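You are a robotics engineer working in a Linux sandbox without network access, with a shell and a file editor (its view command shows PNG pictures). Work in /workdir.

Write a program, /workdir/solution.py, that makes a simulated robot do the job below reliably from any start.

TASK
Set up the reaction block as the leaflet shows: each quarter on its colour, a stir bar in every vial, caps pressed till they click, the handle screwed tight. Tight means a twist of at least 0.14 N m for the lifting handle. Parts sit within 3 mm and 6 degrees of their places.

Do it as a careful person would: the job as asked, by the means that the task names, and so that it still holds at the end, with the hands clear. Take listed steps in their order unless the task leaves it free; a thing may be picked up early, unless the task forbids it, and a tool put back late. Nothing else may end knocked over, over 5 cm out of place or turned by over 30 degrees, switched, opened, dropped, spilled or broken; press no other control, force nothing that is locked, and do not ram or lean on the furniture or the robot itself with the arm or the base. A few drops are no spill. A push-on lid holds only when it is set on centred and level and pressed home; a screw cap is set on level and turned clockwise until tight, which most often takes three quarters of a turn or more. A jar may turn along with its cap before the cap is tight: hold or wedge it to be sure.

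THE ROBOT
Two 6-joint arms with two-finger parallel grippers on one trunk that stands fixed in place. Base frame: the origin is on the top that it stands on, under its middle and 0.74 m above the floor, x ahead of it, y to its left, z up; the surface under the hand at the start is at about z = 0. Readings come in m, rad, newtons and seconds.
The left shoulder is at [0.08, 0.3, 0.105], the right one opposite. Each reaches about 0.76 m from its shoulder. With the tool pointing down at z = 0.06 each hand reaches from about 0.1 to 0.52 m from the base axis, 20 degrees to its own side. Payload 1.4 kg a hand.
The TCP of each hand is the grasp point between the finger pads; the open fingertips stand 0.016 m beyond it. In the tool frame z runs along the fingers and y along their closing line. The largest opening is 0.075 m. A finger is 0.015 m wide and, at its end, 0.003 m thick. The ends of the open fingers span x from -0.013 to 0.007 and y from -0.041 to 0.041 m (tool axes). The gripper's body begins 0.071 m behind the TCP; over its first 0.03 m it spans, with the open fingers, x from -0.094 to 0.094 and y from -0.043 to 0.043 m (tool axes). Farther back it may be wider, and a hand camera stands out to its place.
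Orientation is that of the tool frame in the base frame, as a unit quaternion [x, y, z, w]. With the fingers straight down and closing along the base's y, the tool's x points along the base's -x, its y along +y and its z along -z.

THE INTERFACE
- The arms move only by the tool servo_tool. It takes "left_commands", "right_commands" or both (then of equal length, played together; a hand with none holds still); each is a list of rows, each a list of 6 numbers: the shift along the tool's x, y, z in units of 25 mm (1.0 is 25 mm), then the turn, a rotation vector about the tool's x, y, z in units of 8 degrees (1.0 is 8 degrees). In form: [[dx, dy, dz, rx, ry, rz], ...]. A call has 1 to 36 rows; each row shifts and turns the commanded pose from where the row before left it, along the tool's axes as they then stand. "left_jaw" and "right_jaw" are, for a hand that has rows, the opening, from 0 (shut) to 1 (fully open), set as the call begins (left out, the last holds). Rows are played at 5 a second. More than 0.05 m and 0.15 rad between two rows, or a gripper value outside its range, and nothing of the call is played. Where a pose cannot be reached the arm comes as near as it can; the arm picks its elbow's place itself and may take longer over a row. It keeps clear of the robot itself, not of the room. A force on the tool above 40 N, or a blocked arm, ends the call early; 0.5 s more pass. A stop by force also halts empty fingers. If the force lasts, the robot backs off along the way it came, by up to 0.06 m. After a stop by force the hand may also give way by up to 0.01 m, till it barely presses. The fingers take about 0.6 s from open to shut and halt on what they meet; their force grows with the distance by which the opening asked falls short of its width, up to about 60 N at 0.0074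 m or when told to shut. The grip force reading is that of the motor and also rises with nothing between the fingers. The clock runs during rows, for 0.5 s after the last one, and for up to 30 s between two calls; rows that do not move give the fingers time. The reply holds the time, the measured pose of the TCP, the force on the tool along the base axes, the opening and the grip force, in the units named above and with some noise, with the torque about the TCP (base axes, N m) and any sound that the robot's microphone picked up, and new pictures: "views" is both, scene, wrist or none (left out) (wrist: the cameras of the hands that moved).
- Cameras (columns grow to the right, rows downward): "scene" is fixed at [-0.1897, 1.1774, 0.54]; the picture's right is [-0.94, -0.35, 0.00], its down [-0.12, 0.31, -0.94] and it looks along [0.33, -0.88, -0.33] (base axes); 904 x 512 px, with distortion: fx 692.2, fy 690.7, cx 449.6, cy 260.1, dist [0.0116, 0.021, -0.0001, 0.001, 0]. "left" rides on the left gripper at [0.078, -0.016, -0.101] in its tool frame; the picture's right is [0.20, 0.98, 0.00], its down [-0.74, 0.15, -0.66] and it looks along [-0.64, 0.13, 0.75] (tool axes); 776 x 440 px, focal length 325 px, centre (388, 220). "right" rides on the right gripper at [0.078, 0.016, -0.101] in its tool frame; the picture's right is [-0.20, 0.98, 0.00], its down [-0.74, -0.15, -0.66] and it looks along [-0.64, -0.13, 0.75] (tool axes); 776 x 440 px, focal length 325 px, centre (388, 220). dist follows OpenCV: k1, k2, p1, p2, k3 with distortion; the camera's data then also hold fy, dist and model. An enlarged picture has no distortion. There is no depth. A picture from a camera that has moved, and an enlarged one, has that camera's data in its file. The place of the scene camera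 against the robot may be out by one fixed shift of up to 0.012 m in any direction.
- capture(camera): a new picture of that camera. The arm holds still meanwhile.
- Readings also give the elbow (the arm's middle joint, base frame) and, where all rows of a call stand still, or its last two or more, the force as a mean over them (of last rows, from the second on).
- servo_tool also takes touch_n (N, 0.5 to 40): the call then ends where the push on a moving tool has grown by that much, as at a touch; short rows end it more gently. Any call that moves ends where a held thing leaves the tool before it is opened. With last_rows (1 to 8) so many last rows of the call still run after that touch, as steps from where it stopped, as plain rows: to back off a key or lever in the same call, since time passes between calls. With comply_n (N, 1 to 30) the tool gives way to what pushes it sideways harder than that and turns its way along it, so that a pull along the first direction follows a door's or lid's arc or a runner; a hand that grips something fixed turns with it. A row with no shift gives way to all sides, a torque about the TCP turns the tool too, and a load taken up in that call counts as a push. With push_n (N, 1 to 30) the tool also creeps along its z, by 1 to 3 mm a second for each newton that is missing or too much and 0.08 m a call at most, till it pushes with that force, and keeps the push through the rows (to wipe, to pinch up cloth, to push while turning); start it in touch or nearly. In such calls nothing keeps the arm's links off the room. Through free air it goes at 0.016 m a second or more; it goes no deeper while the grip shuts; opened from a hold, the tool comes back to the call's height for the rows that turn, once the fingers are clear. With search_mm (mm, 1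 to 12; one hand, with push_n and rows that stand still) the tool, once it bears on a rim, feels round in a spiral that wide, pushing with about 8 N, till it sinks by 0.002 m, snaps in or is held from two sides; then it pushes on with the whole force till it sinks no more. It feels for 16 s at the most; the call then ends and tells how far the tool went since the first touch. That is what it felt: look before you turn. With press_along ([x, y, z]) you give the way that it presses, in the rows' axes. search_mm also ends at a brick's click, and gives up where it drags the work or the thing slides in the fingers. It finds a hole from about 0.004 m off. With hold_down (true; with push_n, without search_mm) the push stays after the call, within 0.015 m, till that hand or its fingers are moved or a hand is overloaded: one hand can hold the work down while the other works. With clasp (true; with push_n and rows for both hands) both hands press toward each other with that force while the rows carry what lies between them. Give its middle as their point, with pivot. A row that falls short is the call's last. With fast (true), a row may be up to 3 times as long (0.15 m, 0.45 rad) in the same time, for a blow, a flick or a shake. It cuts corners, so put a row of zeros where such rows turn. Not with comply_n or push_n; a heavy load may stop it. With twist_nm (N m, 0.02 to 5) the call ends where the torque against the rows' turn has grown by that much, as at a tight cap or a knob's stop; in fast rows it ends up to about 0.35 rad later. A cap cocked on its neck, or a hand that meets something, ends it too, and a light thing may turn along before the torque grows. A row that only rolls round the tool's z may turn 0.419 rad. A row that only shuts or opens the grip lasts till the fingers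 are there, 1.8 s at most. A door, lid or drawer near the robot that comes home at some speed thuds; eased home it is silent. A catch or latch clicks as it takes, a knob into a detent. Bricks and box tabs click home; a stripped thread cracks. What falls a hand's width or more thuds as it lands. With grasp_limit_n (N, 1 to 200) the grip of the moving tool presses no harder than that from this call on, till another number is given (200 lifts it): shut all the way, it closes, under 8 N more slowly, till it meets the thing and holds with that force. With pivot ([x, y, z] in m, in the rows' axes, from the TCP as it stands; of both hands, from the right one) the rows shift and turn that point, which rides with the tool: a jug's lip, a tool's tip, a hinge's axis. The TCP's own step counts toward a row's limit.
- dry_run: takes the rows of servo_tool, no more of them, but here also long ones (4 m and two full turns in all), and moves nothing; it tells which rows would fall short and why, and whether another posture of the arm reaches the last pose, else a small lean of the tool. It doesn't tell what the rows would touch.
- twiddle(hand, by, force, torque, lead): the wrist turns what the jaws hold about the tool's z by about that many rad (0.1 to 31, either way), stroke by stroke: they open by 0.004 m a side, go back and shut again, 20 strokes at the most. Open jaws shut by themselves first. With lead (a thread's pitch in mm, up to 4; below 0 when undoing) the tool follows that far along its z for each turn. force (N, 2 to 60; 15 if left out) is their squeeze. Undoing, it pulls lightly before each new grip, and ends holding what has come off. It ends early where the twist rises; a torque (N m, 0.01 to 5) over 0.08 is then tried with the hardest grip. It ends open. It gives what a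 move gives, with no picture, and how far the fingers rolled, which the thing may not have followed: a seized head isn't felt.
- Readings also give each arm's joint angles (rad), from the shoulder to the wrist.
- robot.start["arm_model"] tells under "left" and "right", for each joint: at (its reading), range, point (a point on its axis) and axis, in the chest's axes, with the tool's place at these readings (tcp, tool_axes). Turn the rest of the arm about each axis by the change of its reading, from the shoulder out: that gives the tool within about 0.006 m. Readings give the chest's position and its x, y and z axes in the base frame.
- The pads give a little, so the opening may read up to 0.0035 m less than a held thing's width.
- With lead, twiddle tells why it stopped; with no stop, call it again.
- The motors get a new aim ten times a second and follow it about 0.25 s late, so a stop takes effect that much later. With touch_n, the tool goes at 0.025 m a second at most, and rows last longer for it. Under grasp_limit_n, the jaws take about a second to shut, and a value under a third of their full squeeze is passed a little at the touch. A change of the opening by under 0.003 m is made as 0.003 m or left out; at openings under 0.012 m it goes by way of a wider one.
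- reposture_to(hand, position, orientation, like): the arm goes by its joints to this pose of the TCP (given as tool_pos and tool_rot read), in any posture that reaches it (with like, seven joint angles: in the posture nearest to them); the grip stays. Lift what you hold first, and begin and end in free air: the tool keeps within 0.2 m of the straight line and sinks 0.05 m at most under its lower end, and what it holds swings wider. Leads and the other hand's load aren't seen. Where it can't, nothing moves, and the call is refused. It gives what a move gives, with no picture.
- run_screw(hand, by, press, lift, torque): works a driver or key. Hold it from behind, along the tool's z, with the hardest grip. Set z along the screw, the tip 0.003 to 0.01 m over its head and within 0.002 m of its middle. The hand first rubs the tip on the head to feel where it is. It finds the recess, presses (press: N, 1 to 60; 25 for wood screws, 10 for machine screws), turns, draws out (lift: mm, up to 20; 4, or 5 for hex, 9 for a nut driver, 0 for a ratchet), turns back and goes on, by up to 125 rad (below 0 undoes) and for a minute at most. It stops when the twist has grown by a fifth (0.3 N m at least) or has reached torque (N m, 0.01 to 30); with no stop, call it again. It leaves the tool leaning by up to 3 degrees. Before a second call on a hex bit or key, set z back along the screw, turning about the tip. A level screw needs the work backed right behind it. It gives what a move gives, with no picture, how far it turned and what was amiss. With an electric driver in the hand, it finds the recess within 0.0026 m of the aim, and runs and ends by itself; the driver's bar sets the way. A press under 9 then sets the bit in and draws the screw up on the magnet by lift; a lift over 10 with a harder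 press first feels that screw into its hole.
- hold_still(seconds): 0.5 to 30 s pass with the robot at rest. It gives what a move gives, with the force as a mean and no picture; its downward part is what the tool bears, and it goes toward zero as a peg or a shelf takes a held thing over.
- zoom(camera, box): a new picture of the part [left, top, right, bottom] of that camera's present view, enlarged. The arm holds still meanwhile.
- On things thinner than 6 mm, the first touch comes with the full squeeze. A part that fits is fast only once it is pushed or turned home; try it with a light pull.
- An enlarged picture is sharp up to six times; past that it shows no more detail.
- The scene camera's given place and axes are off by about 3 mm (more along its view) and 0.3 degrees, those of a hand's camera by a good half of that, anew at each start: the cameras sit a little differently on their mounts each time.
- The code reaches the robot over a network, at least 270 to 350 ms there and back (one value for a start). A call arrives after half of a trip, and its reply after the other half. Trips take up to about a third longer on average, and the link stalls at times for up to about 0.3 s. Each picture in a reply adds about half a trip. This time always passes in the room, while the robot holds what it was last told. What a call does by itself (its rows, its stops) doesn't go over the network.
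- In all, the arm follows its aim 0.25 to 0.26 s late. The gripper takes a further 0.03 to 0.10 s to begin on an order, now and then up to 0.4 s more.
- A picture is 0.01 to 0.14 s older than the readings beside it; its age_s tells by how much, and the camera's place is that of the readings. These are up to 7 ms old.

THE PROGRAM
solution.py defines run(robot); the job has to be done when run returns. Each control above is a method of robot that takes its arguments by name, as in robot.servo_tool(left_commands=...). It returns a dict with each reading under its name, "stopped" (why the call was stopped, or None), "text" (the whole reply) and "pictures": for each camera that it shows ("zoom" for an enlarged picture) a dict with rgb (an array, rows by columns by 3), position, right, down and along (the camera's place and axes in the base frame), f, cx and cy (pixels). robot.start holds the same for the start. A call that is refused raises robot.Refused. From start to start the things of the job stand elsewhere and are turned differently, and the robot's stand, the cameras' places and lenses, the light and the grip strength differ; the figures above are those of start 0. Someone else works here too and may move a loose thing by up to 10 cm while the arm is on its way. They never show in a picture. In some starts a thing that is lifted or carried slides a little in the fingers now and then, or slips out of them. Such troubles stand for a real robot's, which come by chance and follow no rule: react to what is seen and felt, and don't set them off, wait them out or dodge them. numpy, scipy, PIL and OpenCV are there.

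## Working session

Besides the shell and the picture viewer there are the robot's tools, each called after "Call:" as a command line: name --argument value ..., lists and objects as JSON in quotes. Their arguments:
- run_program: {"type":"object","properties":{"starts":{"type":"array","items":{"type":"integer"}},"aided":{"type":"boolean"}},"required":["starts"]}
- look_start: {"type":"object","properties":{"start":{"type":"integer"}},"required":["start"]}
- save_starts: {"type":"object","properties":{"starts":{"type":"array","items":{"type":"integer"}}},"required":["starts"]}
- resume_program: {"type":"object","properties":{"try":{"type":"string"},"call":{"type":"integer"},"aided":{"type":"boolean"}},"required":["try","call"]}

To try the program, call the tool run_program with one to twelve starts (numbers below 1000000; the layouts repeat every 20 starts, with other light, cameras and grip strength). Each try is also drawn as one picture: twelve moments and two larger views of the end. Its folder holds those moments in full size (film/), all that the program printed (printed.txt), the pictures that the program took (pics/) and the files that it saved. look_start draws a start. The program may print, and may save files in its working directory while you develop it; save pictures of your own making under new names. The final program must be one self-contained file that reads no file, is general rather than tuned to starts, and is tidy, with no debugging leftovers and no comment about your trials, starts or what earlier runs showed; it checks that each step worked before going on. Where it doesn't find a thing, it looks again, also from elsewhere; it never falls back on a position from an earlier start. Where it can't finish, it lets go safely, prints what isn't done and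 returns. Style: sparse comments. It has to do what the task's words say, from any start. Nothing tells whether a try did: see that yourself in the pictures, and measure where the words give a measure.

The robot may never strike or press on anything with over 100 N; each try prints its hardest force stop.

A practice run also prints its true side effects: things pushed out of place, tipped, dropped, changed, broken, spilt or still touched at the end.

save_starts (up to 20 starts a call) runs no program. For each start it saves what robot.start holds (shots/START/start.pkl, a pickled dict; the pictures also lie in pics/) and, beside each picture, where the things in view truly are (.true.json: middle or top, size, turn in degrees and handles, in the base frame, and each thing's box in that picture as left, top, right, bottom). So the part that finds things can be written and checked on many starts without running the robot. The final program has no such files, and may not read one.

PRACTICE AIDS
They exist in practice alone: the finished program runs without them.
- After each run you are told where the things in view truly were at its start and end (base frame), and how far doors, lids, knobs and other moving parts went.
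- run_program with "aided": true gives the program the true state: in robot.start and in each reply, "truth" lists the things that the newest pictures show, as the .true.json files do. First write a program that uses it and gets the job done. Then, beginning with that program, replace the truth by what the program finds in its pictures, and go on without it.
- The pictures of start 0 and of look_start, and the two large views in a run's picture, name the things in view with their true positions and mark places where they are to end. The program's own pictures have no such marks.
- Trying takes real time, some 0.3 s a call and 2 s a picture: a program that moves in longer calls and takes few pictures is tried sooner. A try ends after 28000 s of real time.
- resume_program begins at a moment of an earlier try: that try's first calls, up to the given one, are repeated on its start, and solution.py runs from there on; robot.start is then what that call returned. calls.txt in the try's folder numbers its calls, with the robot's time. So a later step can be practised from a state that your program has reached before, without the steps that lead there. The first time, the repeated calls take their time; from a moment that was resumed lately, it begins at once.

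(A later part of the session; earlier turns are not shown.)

Call:
run_program --starts '[73,84,74,75,76,77,81,83,85,86,87,88]' --aided true

```text
start 73: the program ran to its end; ended at 1213 s after 574 calls; force stops 0; side effects: none; picture: runs/023_start73/film.png
truly, at the start (base frame, m): round stirrer middle [0.308, 0.122, 0.059], turned -94.0 degrees; insulating ring middle [0.425, 0.499, 0.02], turned -92.0 degrees; red quarter block middle [0.46, 0.366, 0.023], turned -15.0 degrees; glass vial middle [0.455, -0.035, 0.037], turned -90.0 degrees; short stir bar middle [0.285, -0.035, 0.018], turned -90.0 degrees; yellow quarter block middle [0.275, 0.52, 0.023], turned -165.0 degrees; glass vial middle [0.374, -0.232, 0.037], turned -62.0 degrees; short stir bar middle [0.285, -0.105, 0.018], turned -90.0 degrees; green quarter block middle [0.301, 0.288, 0.023], turned -88.0 degrees; glass vial middle [0.361, -0.326, 0.031], turned -175.0 degrees; blue quarter block middle [0.294, 0.383, 0.023], turned -88.0 degrees; glass vial middle [0.499, -0.28, 0.037], turned 63.0 degrees; temperature probe middle [0.376, 0.26, 0.056], turned -88.0 degrees; vial cap middle [0.235, -0.208, 0.011], turned -102.0 degrees; vial cap middle [0.417, -0.33, 0.006], turned 16.0 degrees; vial cap middle [0.397, -0.116, 0.012], turned 71.0 degrees
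truly, at the end (base frame, m): round stirrer middle [0.308, 0.122, 0.059], turned -94.0 degrees; insulating ring middle [0.331, 0.121, 0.08], turned -157.0 degrees; red quarter block middle [0.36, 0.087, 0.089], turned -94.0 degrees; glass vial middle [0.358, 0.144, 0.108], turned -80.0 degrees; short stir bar middle [0.305, 0.151, 0.084], turned -138.0 degrees; yellow quarter block middle [0.364, 0.15, 0.089], turned -4.0 degrees; glass vial middle [0.306, 0.149, 0.108], turned -30.0 degrees; short stir bar middle [0.355, 0.096, 0.084], turned -169.0 degrees; green quarter block middle [0.302, 0.154, 0.089], turned 86.0 degrees; glass vial middle [0.355, 0.093, 0.108], turned -142.0 degrees; short stir bar middle [0.359, 0.145, 0.084], turned 173.0 degrees; blue quarter block middle [0.297, 0.091, 0.089], turned 177.0 degrees; glass vial middle [0.303, 0.096, 0.108], turned 104.0 degrees; short stir bar middle [0.303, 0.093, 0.084], turned -49.0 degrees; temperature probe middle [0.337, 0.067, 0.127], turned -87.0 degrees; vial cap middle [0.358, 0.144, 0.137], turned 12.0 degrees

start 84: the program ran to its end; ended at 1432 s after 687 calls; force stops 0; side effects: none; picture: runs/023_start84/film.png
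truly, at the start (base frame, m): round stirrer middle [0.329, 0.02, 0.059], turned -90.0 degrees; insulating ring middle [0.428, 0.385, 0.02], turned -85.0 degrees; red quarter block middle [0.471, 0.212, 0.023], turned 9.0 degrees; glass vial middle [0.55, -0.282, 0.013], turned 83.0 degrees; short stir bar middle [0.285, -0.135, 0.018], turned -90.0 degrees; yellow quarter block middle [0.256, 0.428, 0.023], turned -141.0 degrees; glass vial middle [0.387, -0.346, 0.037], turned 53.0 degrees; short stir bar middle [0.285, -0.205, 0.018], turned -90.0 degrees; green quarter block middle [0.247, 0.168, 0.023], turned -82.0 degrees; glass vial middle [0.481, -0.324, 0.037], turned -95.0 degrees; short stir bar middle [0.285, -0.275, 0.018], turned -90.0 degrees; blue quarter block middle [0.282, 0.326, 0.023], turned -50.0 degrees; glass vial middle [0.499, -0.416, 0.031], turned -143.0 degrees; short stir bar middle [0.285, -0.345, 0.018], turned -90.0 degrees; temperature probe middle [0.373, 0.156, 0.056], turned -90.0 degrees; vial cap middle [0.353, -0.112, 0.012], turned 140.0 degrees
truly, at the end (base frame, m): round stirrer middle [0.329, 0.02, 0.059], turned -90.0 degrees; insulating ring middle [0.352, 0.02, 0.08], turned -134.0 degrees; red quarter block middle [0.383, -0.012, 0.089], turned -90.0 degrees; glass vial middle [0.324, -0.005, 0.108], turned 112.0 degrees; yellow quarter block middle [0.384, 0.051, 0.089], turned -1.0 degrees; glass vial middle [0.379, 0.045, 0.108], turned -163.0 degrees; short stir bar middle [0.379, -0.009, 0.084], turned -1.0 degrees; green quarter block middle [0.321, 0.052, 0.089], turned 90.0 degrees; glass vial middle [0.326, 0.046, 0.108], turned -28.0 degrees; blue quarter block middle [0.319, -0.011, 0.089], turned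 179.0 degrees; glass vial middle [0.377, -0.006, 0.108], turned 39.0 degrees; temperature probe middle [0.36, -0.031, 0.127], turned -103.0 degrees; vial cap middle [0.379, 0.045, 0.137], turned 16.0 degrees; vial cap middle [0.326, 0.046, 0.137], turned 109.0 degrees; vial cap middle [0.377, -0.006, 0.137], turned 179.0 degrees; vial cap middle [0.324, -0.005, 0.137], turned 1.0 degrees

start 74: the program ran to its end; ended at 560 s after 285 calls; force stops 0; side effects: none; picture: runs/023_start74/film.png
truly, at the start (base frame, m): round stirrer middle [0.365, 0.026, 0.059], turned 83.0 degrees; insulating ring middle [0.442, 0.422, 0.019], turned 69.0 degrees; red quarter block middle [0.45, 0.2, 0.023], turned -90.0 degrees; glass vial middle [0.426, -0.122, 0.037], turned 176.0 degrees; yellow quarter block middle [0.274, 0.421, 0.023], turned -59.0 degrees; glass vial middle [0.33, -0.213, 0.037], turned 98.0 degrees; green quarter block middle [0.29, 0.19, 0.023], turned -90.0 degrees; glass vial middle [0.409, -0.34, 0.037], turned -22.0 degrees; blue quarter block middle [0.285, 0.285, 0.023], turned -90.0 degrees; glass vial middle [0.259, -0.419, 0.031], turned 83.0 degrees; temperature probe middle [0.364, 0.159, 0.056], turned -90.0 degrees; vial cap middle [0.371, -0.104, 0.012], turned -80.0 degrees; vial cap middle [0.504, -0.242, 0.011], turned 155.0 degrees; vial cap middle [0.383, -0.403, 0.009], turned -137.0 degrees; vial cap middle [0.387, -0.186, 0.012], turned -21.0 degrees; lifting handle middle [0.365, 0.23, 0.043], turned -90.0 degrees
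truly, at the end (base frame, m): round stirrer middle [0.365, 0.026, 0.059], turned 83.0 degrees; insulating ring middle [0.342, 0.029, 0.08], turned 3.0 degrees; red quarter block middle [0.316, 0.063, 0.089], turned 83.0 degrees; glass vial middle [0.33, -0.213, 0.037], turned 98.0 degrees; green quarter block middle [0.371, -0.007, 0.089], turned -97.0 degrees; glass vial middle [0.409, -0.34, 0.037], turned -22.0 degrees; blue quarter block middle [0.378, 0.056, 0.089], turned -6.0 degrees; glass vial middle [0.259, -0.419, 0.031], turned 83.0 degrees; temperature probe middle [0.364, 0.159, 0.056], turned -90.0 degrees; vial cap middle [0.504, -0.242, 0.011], turned 155.0 degrees; vial cap middle [0.383, -0.403, 0.009], turned -137.0 degrees; vial cap middle [0.387, -0.186, 0.012], turned -21.0 degrees; lifting handle middle [0.595, 0.299, 0.011], turned 129.0 degrees; red coupling middle [0.25, -0.488, 0.014], turned -126.0 degrees; blue coupling middle [0.25, 0.528, 0.014], turned 51.0 degrees; blue coupling middle [0.25, -0.535, 0.014], turned -126.0 degrees
Stopped: a part was not found. Not done: lifting handle, vials, stir bars, caps, temperature probe.

start 75: the program ran to its end; ended at 2704 s after 1384 calls; force stops 0; side effects: rb cap0 is still touched; picture: runs/023_start75/film.png
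truly, at the start (base frame, m): round stirrer middle [0.198, 0.019, 0.059], turned -84.0 degrees; insulating ring middle [0.333, 0.361, 0.02], turned -81.0 degrees; red quarter block middle [0.357, 0.2, 0.023], turned -179.0 degrees; glass vial middle [0.442, -0.308, 0.013], turned -82.0 degrees; yellow quarter block middle [0.19, 0.454, 0.02], turned 33.0 degrees; glass vial middle [0.312, -0.187, 0.037], turned -8.0 degrees; green quarter block middle [0.148, 0.177, 0.023], turned 126.0 degrees; glass vial middle [0.399, -0.238, 0.037], turned -128.0 degrees; short stir bar middle [0.185, -0.275, 0.018], turned -90.0 degrees; blue quarter block middle [0.185, 0.285, 0.023], turned -90.0 degrees; glass vial middle [0.396, -0.425, 0.031], turned -95.0 degrees; short stir bar middle [0.185, -0.345, 0.018], turned -90.0 degrees; temperature probe middle [0.264, 0.159, 0.056], turned -90.0 degrees; vial cap middle [0.288, -0.434, 0.006], turned -122.0 degrees; vial cap middle [0.25, -0.223, 0.012], turned 28.0 degrees; vial cap middle [0.335, -0.306, 0.012], turned -113.0 degrees
truly, at the end (base frame, m): round stirrer middle [0.198, 0.019, 0.059], turned -84.0 degrees; insulating ring middle [0.221, 0.021, 0.08], turned -154.0 degrees; red quarter block middle [0.256, -0.007, 0.089], turned -84.0 degrees; glass vial middle [0.196, -0.008, 0.108], turned 85.0 degrees; yellow quarter block middle [0.25, 0.056, 0.089], turned 5.0 degrees; glass vial middle [0.245, 0.05, 0.108], turned -85.0 degrees; short stir bar middle [0.133, 0.044, 0.054], turned 42.0 degrees; green quarter block middle [0.185, 0.049, 0.089], turned 96.0 degrees; glass vial middle [0.194, 0.039, 0.119], turned -81.0 degrees; short stir bar middle [0.201, -0.004, 0.084], turned -57.0 degrees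; blue quarter block middle [0.192, -0.014, 0.089], turned -174.0 degrees; glass vial middle [0.25, -0.002, 0.108], turned -32.0 degrees; short stir bar middle [0.251, -0.003, 0.084], turned -161.0 degrees; temperature probe middle [0.264, 0.159, 0.056], turned -90.0 degrees; vial cap middle [0.323, 0.181, 0.048], turned -148.0 degrees; vial cap middle [0.288, -0.434, 0.006], turned -122.0 degrees
Stopped: too long. Not done: caps, temperature probe.
FAILED

start 76: the program ran to its end; ended at 1409 s after 646 calls; force stops 0; side effects: none; picture: runs/023_start76/film.png
truly, at the start (base frame, m): round stirrer middle [0.308, 0.114, 0.059], turned -88.0 degrees; insulating ring middle [0.493, 0.494, 0.018], turned 54.0 degrees; red quarter block middle [0.451, 0.326, 0.023], turned -44.0 degrees; short stir bar middle [0.285, -0.035, 0.018], turned -90.0 degrees; yellow quarter block middle [0.229, 0.492, 0.021], turned 138.0 degrees; glass vial middle [0.308, -0.325, 0.013], turned 6.0 degrees; short stir bar middle [0.285, -0.105, 0.018], turned -90.0 degrees; green quarter block middle [0.29, 0.29, 0.023], turned -90.0 degrees; glass vial middle [0.345, -0.095, 0.037], turned -178.0 degrees; blue quarter block middle [0.285, 0.385, 0.023], turned -90.0 degrees; glass vial middle [0.449, -0.324, 0.031], turned -127.0 degrees; short stir bar middle [0.285, -0.245, 0.018], turned -90.0 degrees; temperature probe middle [0.364, 0.259, 0.056], turned -90.0 degrees; vial cap middle [0.352, -0.007, 0.012], turned 159.0 degrees; vial cap middle [0.379, -0.3, 0.01], turned 6.0 degrees; vial cap middle [0.246, -0.126, 0.012], turned -3.0 degrees
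truly, at the end (base frame, m): round stirrer middle [0.308, 0.114, 0.059], turned -88.0 degrees; insulating ring middle [0.331, 0.114, 0.08], turned 4.0 degrees; red quarter block middle [0.363, 0.084, 0.089], turned -88.0 degrees; glass vial middle [0.305, 0.088, 0.108], turned 49.0 degrees; yellow quarter block middle [0.362, 0.147, 0.089], turned 2.0 degrees; glass vial middle [0.359, 0.089, 0.108], turned 128.0 degrees; green quarter block middle [0.298, 0.145, 0.089], turned 92.0 degrees; glass vial middle [0.357, 0.141, 0.108], turned 75.0 degrees; short stir bar middle [0.357, 0.141, 0.084], turned -172.0 degrees; blue quarter block middle [0.3, 0.082, 0.089], turned -179.0 degrees; glass vial middle [0.303, 0.139, 0.108], turned -42.0 degrees; temperature probe middle [0.343, 0.062, 0.127], turned -83.0 degrees; vial cap middle [0.303, 0.139, 0.137], turned 43.0 degrees; vial cap middle [0.305, 0.088, 0.137], turned 89.0 degrees; vial cap middle [0.357, 0.141, 0.137], turned -88.0 degrees; vial cap middle [0.359, 0.089, 0.137], turned 25.0 degrees

start 77: the program ran to its end; ended at 1276 s after 604 calls; force stops 0; side effects: none; picture: runs/023_start77/film.png
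truly, at the start (base frame, m): round stirrer middle [0.284, 0.011, 0.059], turned -88.0 degrees; insulating ring middle [0.415, 0.409, 0.019], turned -51.0 degrees; red quarter block middle [0.402, 0.245, 0.023], turned 127.0 degrees; glass vial middle [0.431, -0.118, 0.037], turned 121.0 degrees; short stir bar middle [0.235, -0.135, 0.018], turned -90.0 degrees; yellow quarter block middle [0.203, 0.407, 0.023], turned 149.0 degrees; glass vial middle [0.401, -0.166, 0.037], turned 98.0 degrees; short stir bar middle [0.235, -0.205, 0.018], turned -90.0 degrees; green quarter block middle [0.24, 0.19, 0.023], turned -90.0 degrees; glass vial middle [0.372, -0.212, 0.037], turned 118.0 degrees; short stir bar middle [0.235, -0.275, 0.018], turned -90.0 degrees; blue quarter block middle [0.235, 0.285, 0.023], turned -90.0 degrees; glass vial middle [0.364, -0.431, 0.013], turned -12.0 degrees; short stir bar middle [0.235, -0.345, 0.018], turned -90.0 degrees; temperature probe middle [0.314, 0.159, 0.056], turned -90.0 degrees; vial cap middle [0.293, -0.136, 0.012], turned -65.0 degrees
truly, at the end (base frame, m): round stirrer middle [0.284, 0.011, 0.059], turned -88.0 degrees; insulating ring middle [0.306, 0.012, 0.08], turned -121.0 degrees; red quarter block middle [0.339, -0.019, 0.089], turned -89.0 degrees; glass vial middle [0.281, -0.015, 0.108], turned 135.0 degrees; short stir bar middle [0.332, 0.042, 0.084], turned 168.0 degrees; yellow quarter block middle [0.337, 0.043, 0.089], turned 1.0 degrees; glass vial middle [0.332, 0.038, 0.108], turned 22.0 degrees; short stir bar middle [0.334, -0.013, 0.084], turned -160.0 degrees; green quarter block middle [0.274, 0.043, 0.089], turned 92.0 degrees; glass vial middle [0.278, 0.038, 0.108], turned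 -165.0 degrees; short stir bar middle [0.281, -0.015, 0.084], turned 84.0 degrees; blue quarter block middle [0.276, -0.021, 0.089], turned -179.0 degrees; glass vial middle [0.333, -0.013, 0.108], turned 175.0 degrees; short stir bar middle [0.277, 0.038, 0.084], turned -15.0 degrees; temperature probe middle [0.318, -0.037, 0.127], turned -105.0 degrees; vial cap middle [0.278, 0.038, 0.137], turned -50.0 degrees

start 81: the program ran to its end; ended at 1834 s after 898 calls; force stops 1, the hardest at 40 N; side effects: none; picture: runs/023_start81/film.png
truly, at the start (base frame, m): round stirrer middle [0.326, 0.12, 0.059], turned -90.0 degrees; insulating ring middle [0.418, 0.448, 0.02], turned -90.0 degrees; red quarter block middle [0.46, 0.307, 0.023], turned 116.0 degrees; glass vial middle [0.419, -0.029, 0.037], turned -57.0 degrees; short stir bar middle [0.285, -0.035, 0.018], turned -90.0 degrees; yellow quarter block middle [0.252, 0.521, 0.023], turned 159.0 degrees; short stir bar middle [0.285, -0.105, 0.018], turned -90.0 degrees; green quarter block middle [0.225, 0.25, 0.021], turned -170.0 degrees; glass vial middle [0.199, -0.128, 0.013], turned -86.0 degrees; blue quarter block middle [0.251, 0.374, 0.023], turned 15.0 degrees; glass vial middle [0.489, -0.195, 0.037], turned 44.0 degrees; temperature probe middle [0.364, 0.26, 0.056], turned -90.0 degrees; vial cap middle [0.348, -0.001, 0.012], turned 7.0 degrees; vial cap middle [0.354, -0.303, 0.009], turned -133.0 degrees; vial cap middle [0.29, -0.293, 0.011], turned -73.0 degrees; vial cap middle [0.421, -0.245, 0.012], turned 130.0 degrees
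truly, at the end (base frame, m): round stirrer middle [0.335, 0.121, 0.059], turned -87.0 degrees; insulating ring middle [0.358, 0.123, 0.08], turned -137.0 degrees; red quarter block middle [0.391, 0.093, 0.089], turned -87.0 degrees; glass vial middle [0.383, 0.15, 0.108], turned -153.0 degrees; yellow quarter block middle [0.388, 0.156, 0.089], turned 4.0 degrees; glass vial middle [0.33, 0.148, 0.108], turned 153.0 degrees; short stir bar middle [0.387, 0.148, 0.084], turned -144.0 degrees; green quarter block middle [0.324, 0.153, 0.089], turned 92.0 degrees; glass vial middle [0.332, 0.092, 0.112], turned 71.0 degrees; blue quarter block middle [0.327, 0.09, 0.092], turned -177.0 degrees; glass vial middle [0.385, 0.098, 0.108], turned -139.0 degrees; temperature probe middle [0.372, 0.07, 0.127], turned -92.0 degrees; vial cap middle [0.383, 0.15, 0.137], turned -112.0 degrees; vial cap middle [0.33, 0.148, 0.137], turned -9.0 degrees; vial cap middle [0.332, 0.089, 0.141], turned -151.0 degrees; vial cap middle [0.385, 0.098, 0.137], turned -143.0 degrees

start 83: the program ran to its end; ended at 848 s after 342 calls; force stops 0; side effects: none; picture: runs/023_start83/film.png
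truly, at the start (base frame, m): round stirrer middle [0.267, 0.069, 0.059], turned -91.0 degrees; insulating ring middle [0.38, 0.422, 0.02], turned -23.0 degrees; red quarter block middle [0.4, 0.25, 0.023], turned -90.0 degrees; glass vial middle [0.144, -0.072, 0.013], turned 95.0 degrees; short stir bar middle [0.236, -0.079, 0.018], turned -91.0 degrees; yellow quarter block middle [0.235, 0.43, 0.023], turned -90.0 degrees; glass vial middle [0.281, -0.324, 0.037], turned 167.0 degrees; short stir bar middle [0.234, -0.149, 0.018], turned -91.0 degrees; green quarter block middle [0.24, 0.24, 0.023], turned -90.0 degrees; glass vial middle [0.429, -0.375, 0.013], turned 1.0 degrees; blue quarter block middle [0.235, 0.335, 0.023], turned -90.0 degrees; glass vial middle [0.307, -0.138, 0.037], turned 18.0 degrees; short stir bar middle [0.231, -0.289, 0.018], turned -91.0 degrees; temperature probe middle [0.314, 0.209, 0.056], turned -90.0 degrees; vial cap middle [0.347, -0.073, 0.012], turned 50.0 degrees; vial cap middle [0.267, -0.275, 0.012], turned 78.0 degrees
truly, at the end (base frame, m): round stirrer middle [0.267, 0.069, 0.059], turned -91.0 degrees; insulating ring middle [0.291, 0.069, 0.08], turned -93.0 degrees; red quarter block middle [0.321, 0.037, 0.089], turned -91.0 degrees; glass vial middle [0.144, -0.072, 0.013], turned 95.0 degrees; short stir bar middle [0.236, -0.079, 0.018], turned -91.0 degrees; yellow quarter block middle [0.322, 0.099, 0.089], turned -1.0 degrees; glass vial middle [0.264, 0.095, 0.108], turned 93.0 degrees; short stir bar middle [0.234, -0.149, 0.018], turned -91.0 degrees; green quarter block middle [0.259, 0.1, 0.089], turned 89.0 degrees; glass vial middle [0.15, 0.016, 0.013], turned 2.0 degrees; short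 stir bar middle [0.233, -0.219, 0.018], turned -91.0 degrees; blue quarter block middle [0.258, 0.037, 0.089], turned 179.0 degrees; glass vial middle [0.317, 0.095, 0.108], turned -87.0 degrees; short stir bar middle [0.231, -0.289, 0.018], turned -91.0 degrees; temperature probe middle [0.314, 0.209, 0.056], turned -90.0 degrees; vial cap middle [0.347, -0.073, 0.012], turned 50.0 degrees
Stopped: there is no place to put a part down. Not done: vials, stir bars, caps, temperature probe.

start 85: the program ran to its end; ended at 1415 s after 698 calls; force stops 0; side effects: none; picture: runs/023_start85/film.png
truly, at the start (base frame, m): round stirrer middle [0.326, 0.02, 0.059], turned -90.0 degrees; insulating ring middle [0.492, 0.364, 0.02], turned 111.0 degrees; red quarter block middle [0.448, 0.209, 0.023], turned -89.0 degrees; glass vial middle [0.541, -0.236, 0.013], turned 99.0 degrees; short stir bar middle [0.285, -0.135, 0.018], turned -90.0 degrees; yellow quarter block middle [0.249, 0.412, 0.023], turned -168.0 degrees; glass vial middle [0.341, -0.275, 0.037], turned -146.0 degrees; short stir bar middle [0.285, -0.205, 0.018], turned -90.0 degrees; green quarter block middle [0.246, 0.185, 0.023], turned -137.0 degrees; glass vial middle [0.386, -0.432, 0.031], turned -1.0 degrees; short stir bar middle [0.285, -0.275, 0.018], turned -90.0 degrees; blue quarter block middle [0.256, 0.308, 0.023], turned 34.0 degrees; glass vial middle [0.253, -0.288, 0.037], turned 102.0 degrees; temperature probe middle [0.363, 0.167, 0.056], turned -89.0 degrees; vial cap middle [0.245, -0.2, 0.012], turned 96.0 degrees; vial cap middle [0.246, -0.386, 0.01], turned 68.0 degrees
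truly, at the end (base frame, m): round stirrer middle [0.325, 0.02, 0.059], turned -90.0 degrees; insulating ring middle [0.347, 0.02, 0.08], turned 66.0 degrees; red quarter block middle [0.379, -0.012, 0.089], turned -90.0 degrees; glass vial middle [0.321, -0.006, 0.108], turned 70.0 degrees; short stir bar middle [0.374, 0.051, 0.084], turned 172.0 degrees; yellow quarter block middle [0.379, 0.051, 0.089], turned 0.0 degrees; glass vial middle [0.322, 0.046, 0.108], turned -88.0 degrees; short stir bar middle [0.322, 0.047, 0.084], turned -88.0 degrees; green quarter block middle [0.316, 0.051, 0.089], turned 90.0 degrees; glass vial middle [0.374, -0.006, 0.108], turned -158.0 degrees; short stir bar middle [0.375, -0.012, 0.084], turned -174.0 degrees; blue quarter block middle [0.316, -0.011, 0.089], turned 179.0 degrees; glass vial middle [0.373, 0.045, 0.108], turned 103.0 degrees; short stir bar middle [0.321, -0.003, 0.084], turned -46.0 degrees; temperature probe middle [0.358, -0.032, 0.127], turned -102.0 degrees; vial cap middle [0.321, -0.006, 0.137], turned 39.0 degrees

start 86: the program ran to its end; ended at 2431 s after 1326 calls; force stops 0; side effects: none; picture: runs/023_start86/film.png
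truly, at the start (base frame, m): round stirrer middle [0.311, 0.081, 0.059], turned -88.0 degrees; insulating ring middle [0.472, 0.438, 0.019], turned 61.0 degrees; red quarter block middle [0.45, 0.25, 0.023], turned -90.0 degrees; glass vial middle [0.458, -0.066, 0.037], turned -88.0 degrees; yellow quarter block middle [0.285, 0.43, 0.023], turned -90.0 degrees; glass vial middle [0.26, -0.284, 0.037], turned -40.0 degrees; short stir bar middle [0.291, -0.143, 0.018], turned -88.0 degrees; green quarter block middle [0.29, 0.24, 0.023], turned -90.0 degrees; glass vial middle [0.253, -0.358, 0.031], turned -45.0 degrees; blue quarter block middle [0.285, 0.335, 0.023], turned -90.0 degrees; glass vial middle [0.391, -0.266, 0.037], turned 121.0 degrees; temperature probe middle [0.364, 0.209, 0.056], turned -90.0 degrees; vial cap middle [0.355, -0.07, 0.012], turned 137.0 degrees; vial cap middle [0.39, -0.151, 0.012], turned 91.0 degrees; vial cap middle [0.323, -0.368, 0.006], turned 162.0 degrees; vial cap middle [0.445, -0.233, 0.012], turned -90.0 degrees
truly, at the end (base frame, m): round stirrer middle [0.311, 0.081, 0.059], turned -88.0 degrees; insulating ring middle [0.333, 0.081, 0.08], turned 12.0 degrees; red quarter block middle [0.366, 0.051, 0.089], turned -88.0 degrees; glass vial middle [0.359, 0.109, 0.108], turned -161.0 degrees; yellow quarter block middle [0.364, 0.114, 0.089], turned 2.0 degrees; glass vial middle [0.362, 0.056, 0.108], turned 137.0 degrees; green quarter block middle [0.301, 0.113, 0.089], turned 91.0 degrees; glass vial middle [0.251, 0.266, 0.019], turned -169.0 degrees; blue quarter block middle [0.303, 0.049, 0.089], turned -178.0 degrees; glass vial middle [0.308, 0.055, 0.108], turned 166.0 degrees; temperature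 probe middle [0.363, 0.21, 0.056], turned -90.0 degrees; vial cap middle [0.359, 0.109, 0.137], turned 22.0 degrees; vial cap middle [0.291, 0.423, 0.012], turned 34.0 degrees; vial cap middle [0.323, -0.368, 0.006], turned 162.0 degrees; vial cap middle [0.445, -0.233, 0.012], turned -90.0 degrees; lifting handle middle [0.334, 0.082, 0.143], turned -75.0 degrees
Stopped: a cap did not click. Not done: caps, temperature probe.

start 87: the program ran to its end; ended at 1220 s after 552 calls; force stops 0; side effects: none; picture: runs/023_start87/film.png
truly, at the start (base frame, m): round stirrer middle [0.31, 0.121, 0.059], turned -98.0 degrees; insulating ring middle [0.463, 0.47, 0.02], turned 156.0 degrees; red quarter block middle [0.45, 0.303, 0.023], turned 52.0 degrees; glass vial middle [0.445, -0.034, 0.037], turned -90.0 degrees; short stir bar middle [0.275, -0.034, 0.018], turned -90.0 degrees; yellow quarter block middle [0.242, 0.499, 0.023], turned 166.0 degrees; glass vial middle [0.404, -0.128, 0.037], turned -169.0 degrees; green quarter block middle [0.29, 0.29, 0.023], turned -90.0 degrees; glass vial middle [0.448, -0.317, 0.031], turned 3.0 degrees; blue quarter block middle [0.248, 0.387, 0.023], turned -145.0 degrees; glass vial middle [0.358, -0.152, 0.037], turned 78.0 degrees; short stir bar middle [0.276, -0.244, 0.018], turned -90.0 degrees; temperature probe middle [0.364, 0.259, 0.056], turned -90.0 degrees; vial cap middle [0.48, -0.165, 0.012], turned 50.0 degrees; vial cap middle [0.337, -0.281, 0.012], turned -22.0 degrees; vial cap middle [0.273, -0.314, 0.006], turned -28.0 degrees
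truly, at the end (base frame, m): round stirrer middle [0.31, 0.121, 0.059], turned -98.0 degrees; insulating ring middle [0.332, 0.119, 0.08], turned 97.0 degrees; red quarter block middle [0.359, 0.083, 0.089], turned -97.0 degrees; glass vial middle [0.361, 0.141, 0.108], turned 157.0 degrees; yellow quarter block middle [0.368, 0.145, 0.089], turned -8.0 degrees; glass vial middle [0.355, 0.089, 0.108], turned -3.0 degrees; green quarter block middle [0.305, 0.154, 0.089], turned 83.0 degrees; glass vial middle [0.305, 0.11, 0.126], turned 17.0 degrees; short stir bar middle [0.353, 0.088, 0.084], turned 11.0 degrees; blue quarter block middle [0.297, 0.092, 0.089], turned 172.0 degrees; glass vial middle [0.31, 0.149, 0.108], turned 97.0 degrees; short stir bar middle [0.291, 0.038, 0.004], turned 168.0 degrees; vial cap middle [0.372, -0.021, 0.012], turned 34.0 degrees; vial cap middle [0.48, -0.165, 0.012], turned 50.0 degrees; vial cap middle [0.337, -0.281, 0.012], turned -22.0 degrees; vial cap middle [0.273, -0.314, 0.006], turned -28.0 degrees
Stopped: a part is out of reach. Not done: stir bars, caps, temperature probe.

start 88: the program ran to its end; ended at 1172 s after 523 calls; force stops 0; side effects: none; picture: runs/023_start88/film.png
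truly, at the start (base frame, m): round stirrer middle [0.321, 0.116, 0.059], turned -87.0 degrees; insulating ring middle [0.408, 0.531, 0.02], turned 89.0 degrees; red quarter block middle [0.431, 0.307, 0.023], turned 85.0 degrees; glass vial middle [0.498, -0.03, 0.037], turned -98.0 degrees; yellow quarter block middle [0.237, 0.511, 0.023], turned 11.0 degrees; glass vial middle [0.486, -0.091, 0.037], turned 115.0 degrees; green quarter block middle [0.29, 0.29, 0.023], turned -90.0 degrees; glass vial middle [0.254, -0.331, 0.031], turned 158.0 degrees; blue quarter block middle [0.285, 0.385, 0.023], turned -90.0 degrees; glass vial middle [0.319, -0.284, 0.037], turned 115.0 degrees; short stir bar middle [0.285, -0.245, 0.018], turned -90.0 degrees; temperature probe middle [0.364, 0.259, 0.056], turned -90.0 degrees; vial cap middle [0.462, -0.32, 0.006], turned 52.0 degrees; vial cap middle [0.375, -0.187, 0.012], turned -146.0 degrees; vial cap middle [0.389, -0.298, 0.01], turned -162.0 degrees; lifting handle middle [0.365, 0.33, 0.043], turned -90.0 degrees
truly, at the end (base frame, m): round stirrer middle [0.321, 0.116, 0.059], turned -87.0 degrees; insulating ring middle [0.343, 0.117, 0.08], turned 21.0 degrees; red quarter block middle [0.376, 0.088, 0.089], turned -87.0 degrees; glass vial middle [0.316, 0.143, 0.108], turned -110.0 degrees; yellow quarter block middle [0.373, 0.151, 0.089], turned 4.0 degrees; glass vial middle [0.368, 0.147, 0.108], turned 38.0 degrees; green quarter block middle [0.31, 0.147, 0.089], turned 93.0 degrees; glass vial middle [0.383, 0.117, 0.119], turned 82.0 degrees; short stir bar middle [0.285, -0.175, 0.018], turned -90.0 degrees; blue quarter block middle [0.313, 0.084, 0.089], turned -177.0 degrees; glass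 vial middle [0.37, 0.092, 0.108], turned 137.0 degrees; short stir bar middle [0.285, -0.245, 0.018], turned -90.0 degrees; temperature probe middle [0.364, 0.259, 0.056], turned -90.0 degrees; vial cap middle [0.372, -0.015, 0.012], turned 71.0 degrees; vial cap middle [0.462, -0.32, 0.006], turned 52.0 degrees; vial cap middle [0.375, -0.187, 0.012], turned -146.0 degrees
Stopped: a part was not found. Not done: vials, stir bars, caps, temperature probe.
```

```bash
cd /workdir && for s in 73 84 74 75 76 77 81 83 85 86 87 88; do echo "== $s"; grep -E "FAULTS|CHAOS|LOST|seek|TROUBLE|Hopeless:|STOPPED|strokes" runs/023_start$s/log.txt | grep -v "torque grew" | sed 's/np.float64//g; s/array//g; s/ cpu[0-9]*//' | cut -c1-125 | head -14; done
```

```text
== 73
[0 0] FAULTS set()
[184 367] strokes [  35. -105.] [334.771 118.015 108.415]
== 84
[0 0] FAULTS set()
[80 194] seek 0 (([0.447, 0.276, 0.02 ]), (0.3787522417034985), (0.86)) ([0.458, 0.274, 0.023], 0)
[80 194] TROUBLE a part was not where it had been
[161 319] TROUBLE a part did not come to rest in its seat
[170 337] TROUBLE the grip failed
[170 337] TROUBLE a part is out of reach
[173 345] TROUBLE a part did not come to rest in its seat
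[248 466] strokes [ 25. -95.] [352.787  23.473 108.312]
[426 964] TROUBLE the part slid in the fingers
== 74
[0 0] FAULTS {'Handle'}
[206 402] CHAOS Handle [371.308 226.037  57.034]
[208 406] LOST Handle [374.991 225.656  58.574]
[213 413] seek 0 None ([0.595, 0.299, 0.011], 82)
[215 416] seek 1 None ([0.595, 0.299, 0.011], 82)
[217 422] seek 2 None ([0.595, 0.299, 0.011], 82)
<run_path>.Hopeless: a part was not found
== 75
[0 0] FAULTS {'Vial'}
[169 342] TROUBLE the part slid in the fingers
[199 387] strokes [  45. -110.] [220.092  26.627 109.159]
[292 702] CHAOS Vial [-9.611  2.451  0.   ]
[436 1013] seek 0 None ([0.244, 0.05, 0.084], 0)
[438 1017] seek 1 None ([0.244, 0.05, 0.084], 0)
[440 1023] seek 2 None ([0.244, 0.05, 0.084], 0)
[523 1180] TROUBLE a part caught on its seat
[541 1207] TROUBLE a part caught on its seat
[558 1232] TROUBLE a part caught on its seat
[560 1235] TROUBLE a part did not go in
[571 1255] TROUBLE a part had shifted
[601 1306] TROUBLE a part caught on its seat
[616 1329] TROUBLE a part caught on its seat
== 76
[0 0] FAULTS {'Bar', 'Vial', 'Handle'}
[186 365] CHAOS Handle [398.565 344.443  58.981]
[188 368] LOST Handle [402.406 345.208  60.262]
[193 375] seek 0 None None
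[195 378] seek 1 (([0.385, 0.338, 0.008]), (83.05125401656223), (0.71)) None
[212 413] TROUBLE the handle cannot be turned with this grip
[229 440] strokes [ 35. -95.] [336.56  103.25  108.058]
[303 729] CHAOS Vial [ 4.789 -7.797  0.   ]
[349 833] TROUBLE the part slid in the fingers
[482 1092] CHAOS Bar aware [ 0.366  0.179 -7.31 ] 0.018
[483 1097] TROUBLE fingers in the mouth
== 77
[0 0] FAULTS {'Vial'}
[218 422] strokes [  25. -100.] [304.175   0.94  111.46 ]
== 81
[0 0] FAULTS {'Bar', 'Handle'}
[193 383] CHAOS Handle [404.276 299.472  56.747]
[195 386] LOST Handle [408.76  299.097  58.123]
[200 393] seek 0 None None
[202 396] seek 1 (([0.41 , 0.302, 0.032]), (7.911624495130308), (0.63)) None
[225 432] strokes [  35. -105.] [351.344 113.791 107.341]
[408 926] CHAOS Bar blind [-0.419 -1.317 -7.101] 0.018
[557 1209] TROUBLE the place is out of reach with this grip
[568 1234] TROUBLE a part had shifted
[606 1300] TROUBLE the part slid in the fingers
[606 1300] TROUBLE the place is out of reach with this grip
[608 1304] TROUBLE the place is out of reach with this grip
[610 1307] TROUBLE the place is out of reach with this grip
[612 1310] TROUBLE a part did not go in
== 83
[0 0] FAULTS {'Vial', 'Bar'}
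[199 395] strokes [  35. -115.] [291.758  70.107 110.338]
[316 782] TROUBLE the vial in the hand is hard to see
[322 792] TROUBLE the vial in the hand is hard to see
[328 804] TROUBLE the vial in the hand is hard to see
[336 827] TROUBLE the holder was not where it had been
[336 827] TROUBLE a part did not go in
[338 835] TROUBLE the place is out of reach with this grip
[338 835] TROUBLE there is no place to put a part down
[338 835] TROUBLE there is no place to put a part down
[338 835] TROUBLE there is no place to put a part down
[338 835] TROUBLE there is no place to put a part down
[338 835] TROUBLE there is no place to put a part down
[338 835] TROUBLE there is no place to put a part down
== 85
[0 0] FAULTS set()
[160 323] TROUBLE the part slid in the fingers
[160 323] TROUBLE the place is out of reach with this grip
[162 326] TROUBLE the place is out of reach with this grip
[164 329] TROUBLE the place is out of reach with this grip
[166 332] TROUBLE a part did not go in
[257 483] strokes [  25. -105.] [359.69   27.74  107.124]
[352 782] TROUBLE a part caught on its seat
== 86
[0 0] FAULTS {'Vial', 'Bar'}
[197 380] STOPPED stopped in row 5 (left hand): the held thing left the tool; the commanded pose is now the measured one
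[197 380] LOST Handle [365.938 236.055 152.411]
[202 387] seek 0 None None
[204 391] seek 1 (([0.347, 0.284, 0.011]), (81.16394898745249), (0.81)) None
[221 426] TROUBLE the holder was not where it had been
[229 446] TROUBLE the holder was not where it had been
[238 467] TROUBLE the holder was not where it had been
[246 486] TROUBLE the holder was not where it had been
[254 506] TROUBLE the holder was not where it had been
[261 524] TROUBLE the holder was not where it had been
[270 544] TROUBLE the holder was not where it had been
[281 563] TROUBLE the handle cannot be turned with this grip
[302 597] strokes [ 25. -90.] [340.667  74.78  106.52 ]
== 87
[0 0] FAULTS {'Handle', 'Vial'}
[186 376] CHAOS Handle [369.025 483.742  65.545]
[188 380] LOST Handle [370.367 484.68   65.859]
[193 386] seek 0 None None
[195 390] seek 1 (([0.355, 0.493, 0.016]), (81.8609281578401), (0.73)) None
[218 431] TROUBLE the handle cannot be turned with this grip
[230 453] strokes [  25. -105.] [342.61  109.057 110.084]
[371 868] CHAOS Vial [-6.024 -7.486  0.   ]
[470 1058] seek 0 (([0.178, 0.016, 0.004]), (0.3104345989725986), (0.74)) ([0.173, 0.019, 0.004], 45)
[470 1058] TROUBLE a part did not come to rest in its seat
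[495 1099] seek 0 (([0.296, 0.031, 0.004]), (0.07855214153672406), (0.82)) ([0.291, 0.038, 0.004], 135)
[495 1099] TROUBLE a part did not come to rest in its seat
[499 1112] seek 0 (([0.296, 0.03 , 0.005]), (0.03437822598390144), (0.76)) ([0.291, 0.038, 0.004], 135)
[499 1112] TROUBLE a part is out of reach
== 88
[0 0] FAULTS {'Vial'}
[191 378] strokes [ 40. -95.] [344.443 104.183 111.564]
[321 770] CHAOS Vial [-1.402 10.667  0.   ]
[331 784] seek on top None ([0.364, 0.08, 0.126], 39)
[333 788] seek 0 None ([0.364, 0.08, 0.126], 39)
[335 791] seek 1 None ([0.364, 0.08, 0.126], 39)
[337 794] seek 2 None ([0.364, 0.08, 0.126], 39)
[337 794] TROUBLE a part did not come to rest in its seat
[392 895] TROUBLE a part caught on its seat
[396 899] TROUBLE the part slid in the fingers
[397 902] TROUBLE the arm fell short
[399 904] TROUBLE a part did not go in
[400 909] TROUBLE the arm fell short
[413 941] seek 0 (([ 0.176, -0.052,  0.035]), (0.8758705265211394), (0.57)) ([0.182, -0.044, 0.031], 0)
```

```bash
cd /workdir; ls; wc -l src/*.py; ls runs | tail -30
```

```text
__pycache__
build.sh
dev
devlib.py
ed.py
final.py
layouts.txt
mont.py
old
pics
rec.py
runs
shots
solution.py
src
start0
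view
   148 src/a_kin.py
   297 src/b_shapes.py
    81 src/c_view.py
   191 src/d_fit.py
    55 src/dbg.py
   241 src/e_arm.py
   157 src/f_room.py
   338 src/g_find.py
   173 src/h_cell.py
   270 src/i_plan.py
   626 src/j_job.py
  2577 total
021_start108
021_start109
021_start111
021_start113
021_start118
021_start119
022_start66
022_start67
022_start68
022_start69
022_start71
022_start73
022_start78
022_start79
022_start80
022_start82
022_start84
022_start90
023_start73
023_start74
023_start75
023_start76
023_start77
023_start81
023_start83
023_start84
023_start85
023_start86
023_start87
023_start88
```

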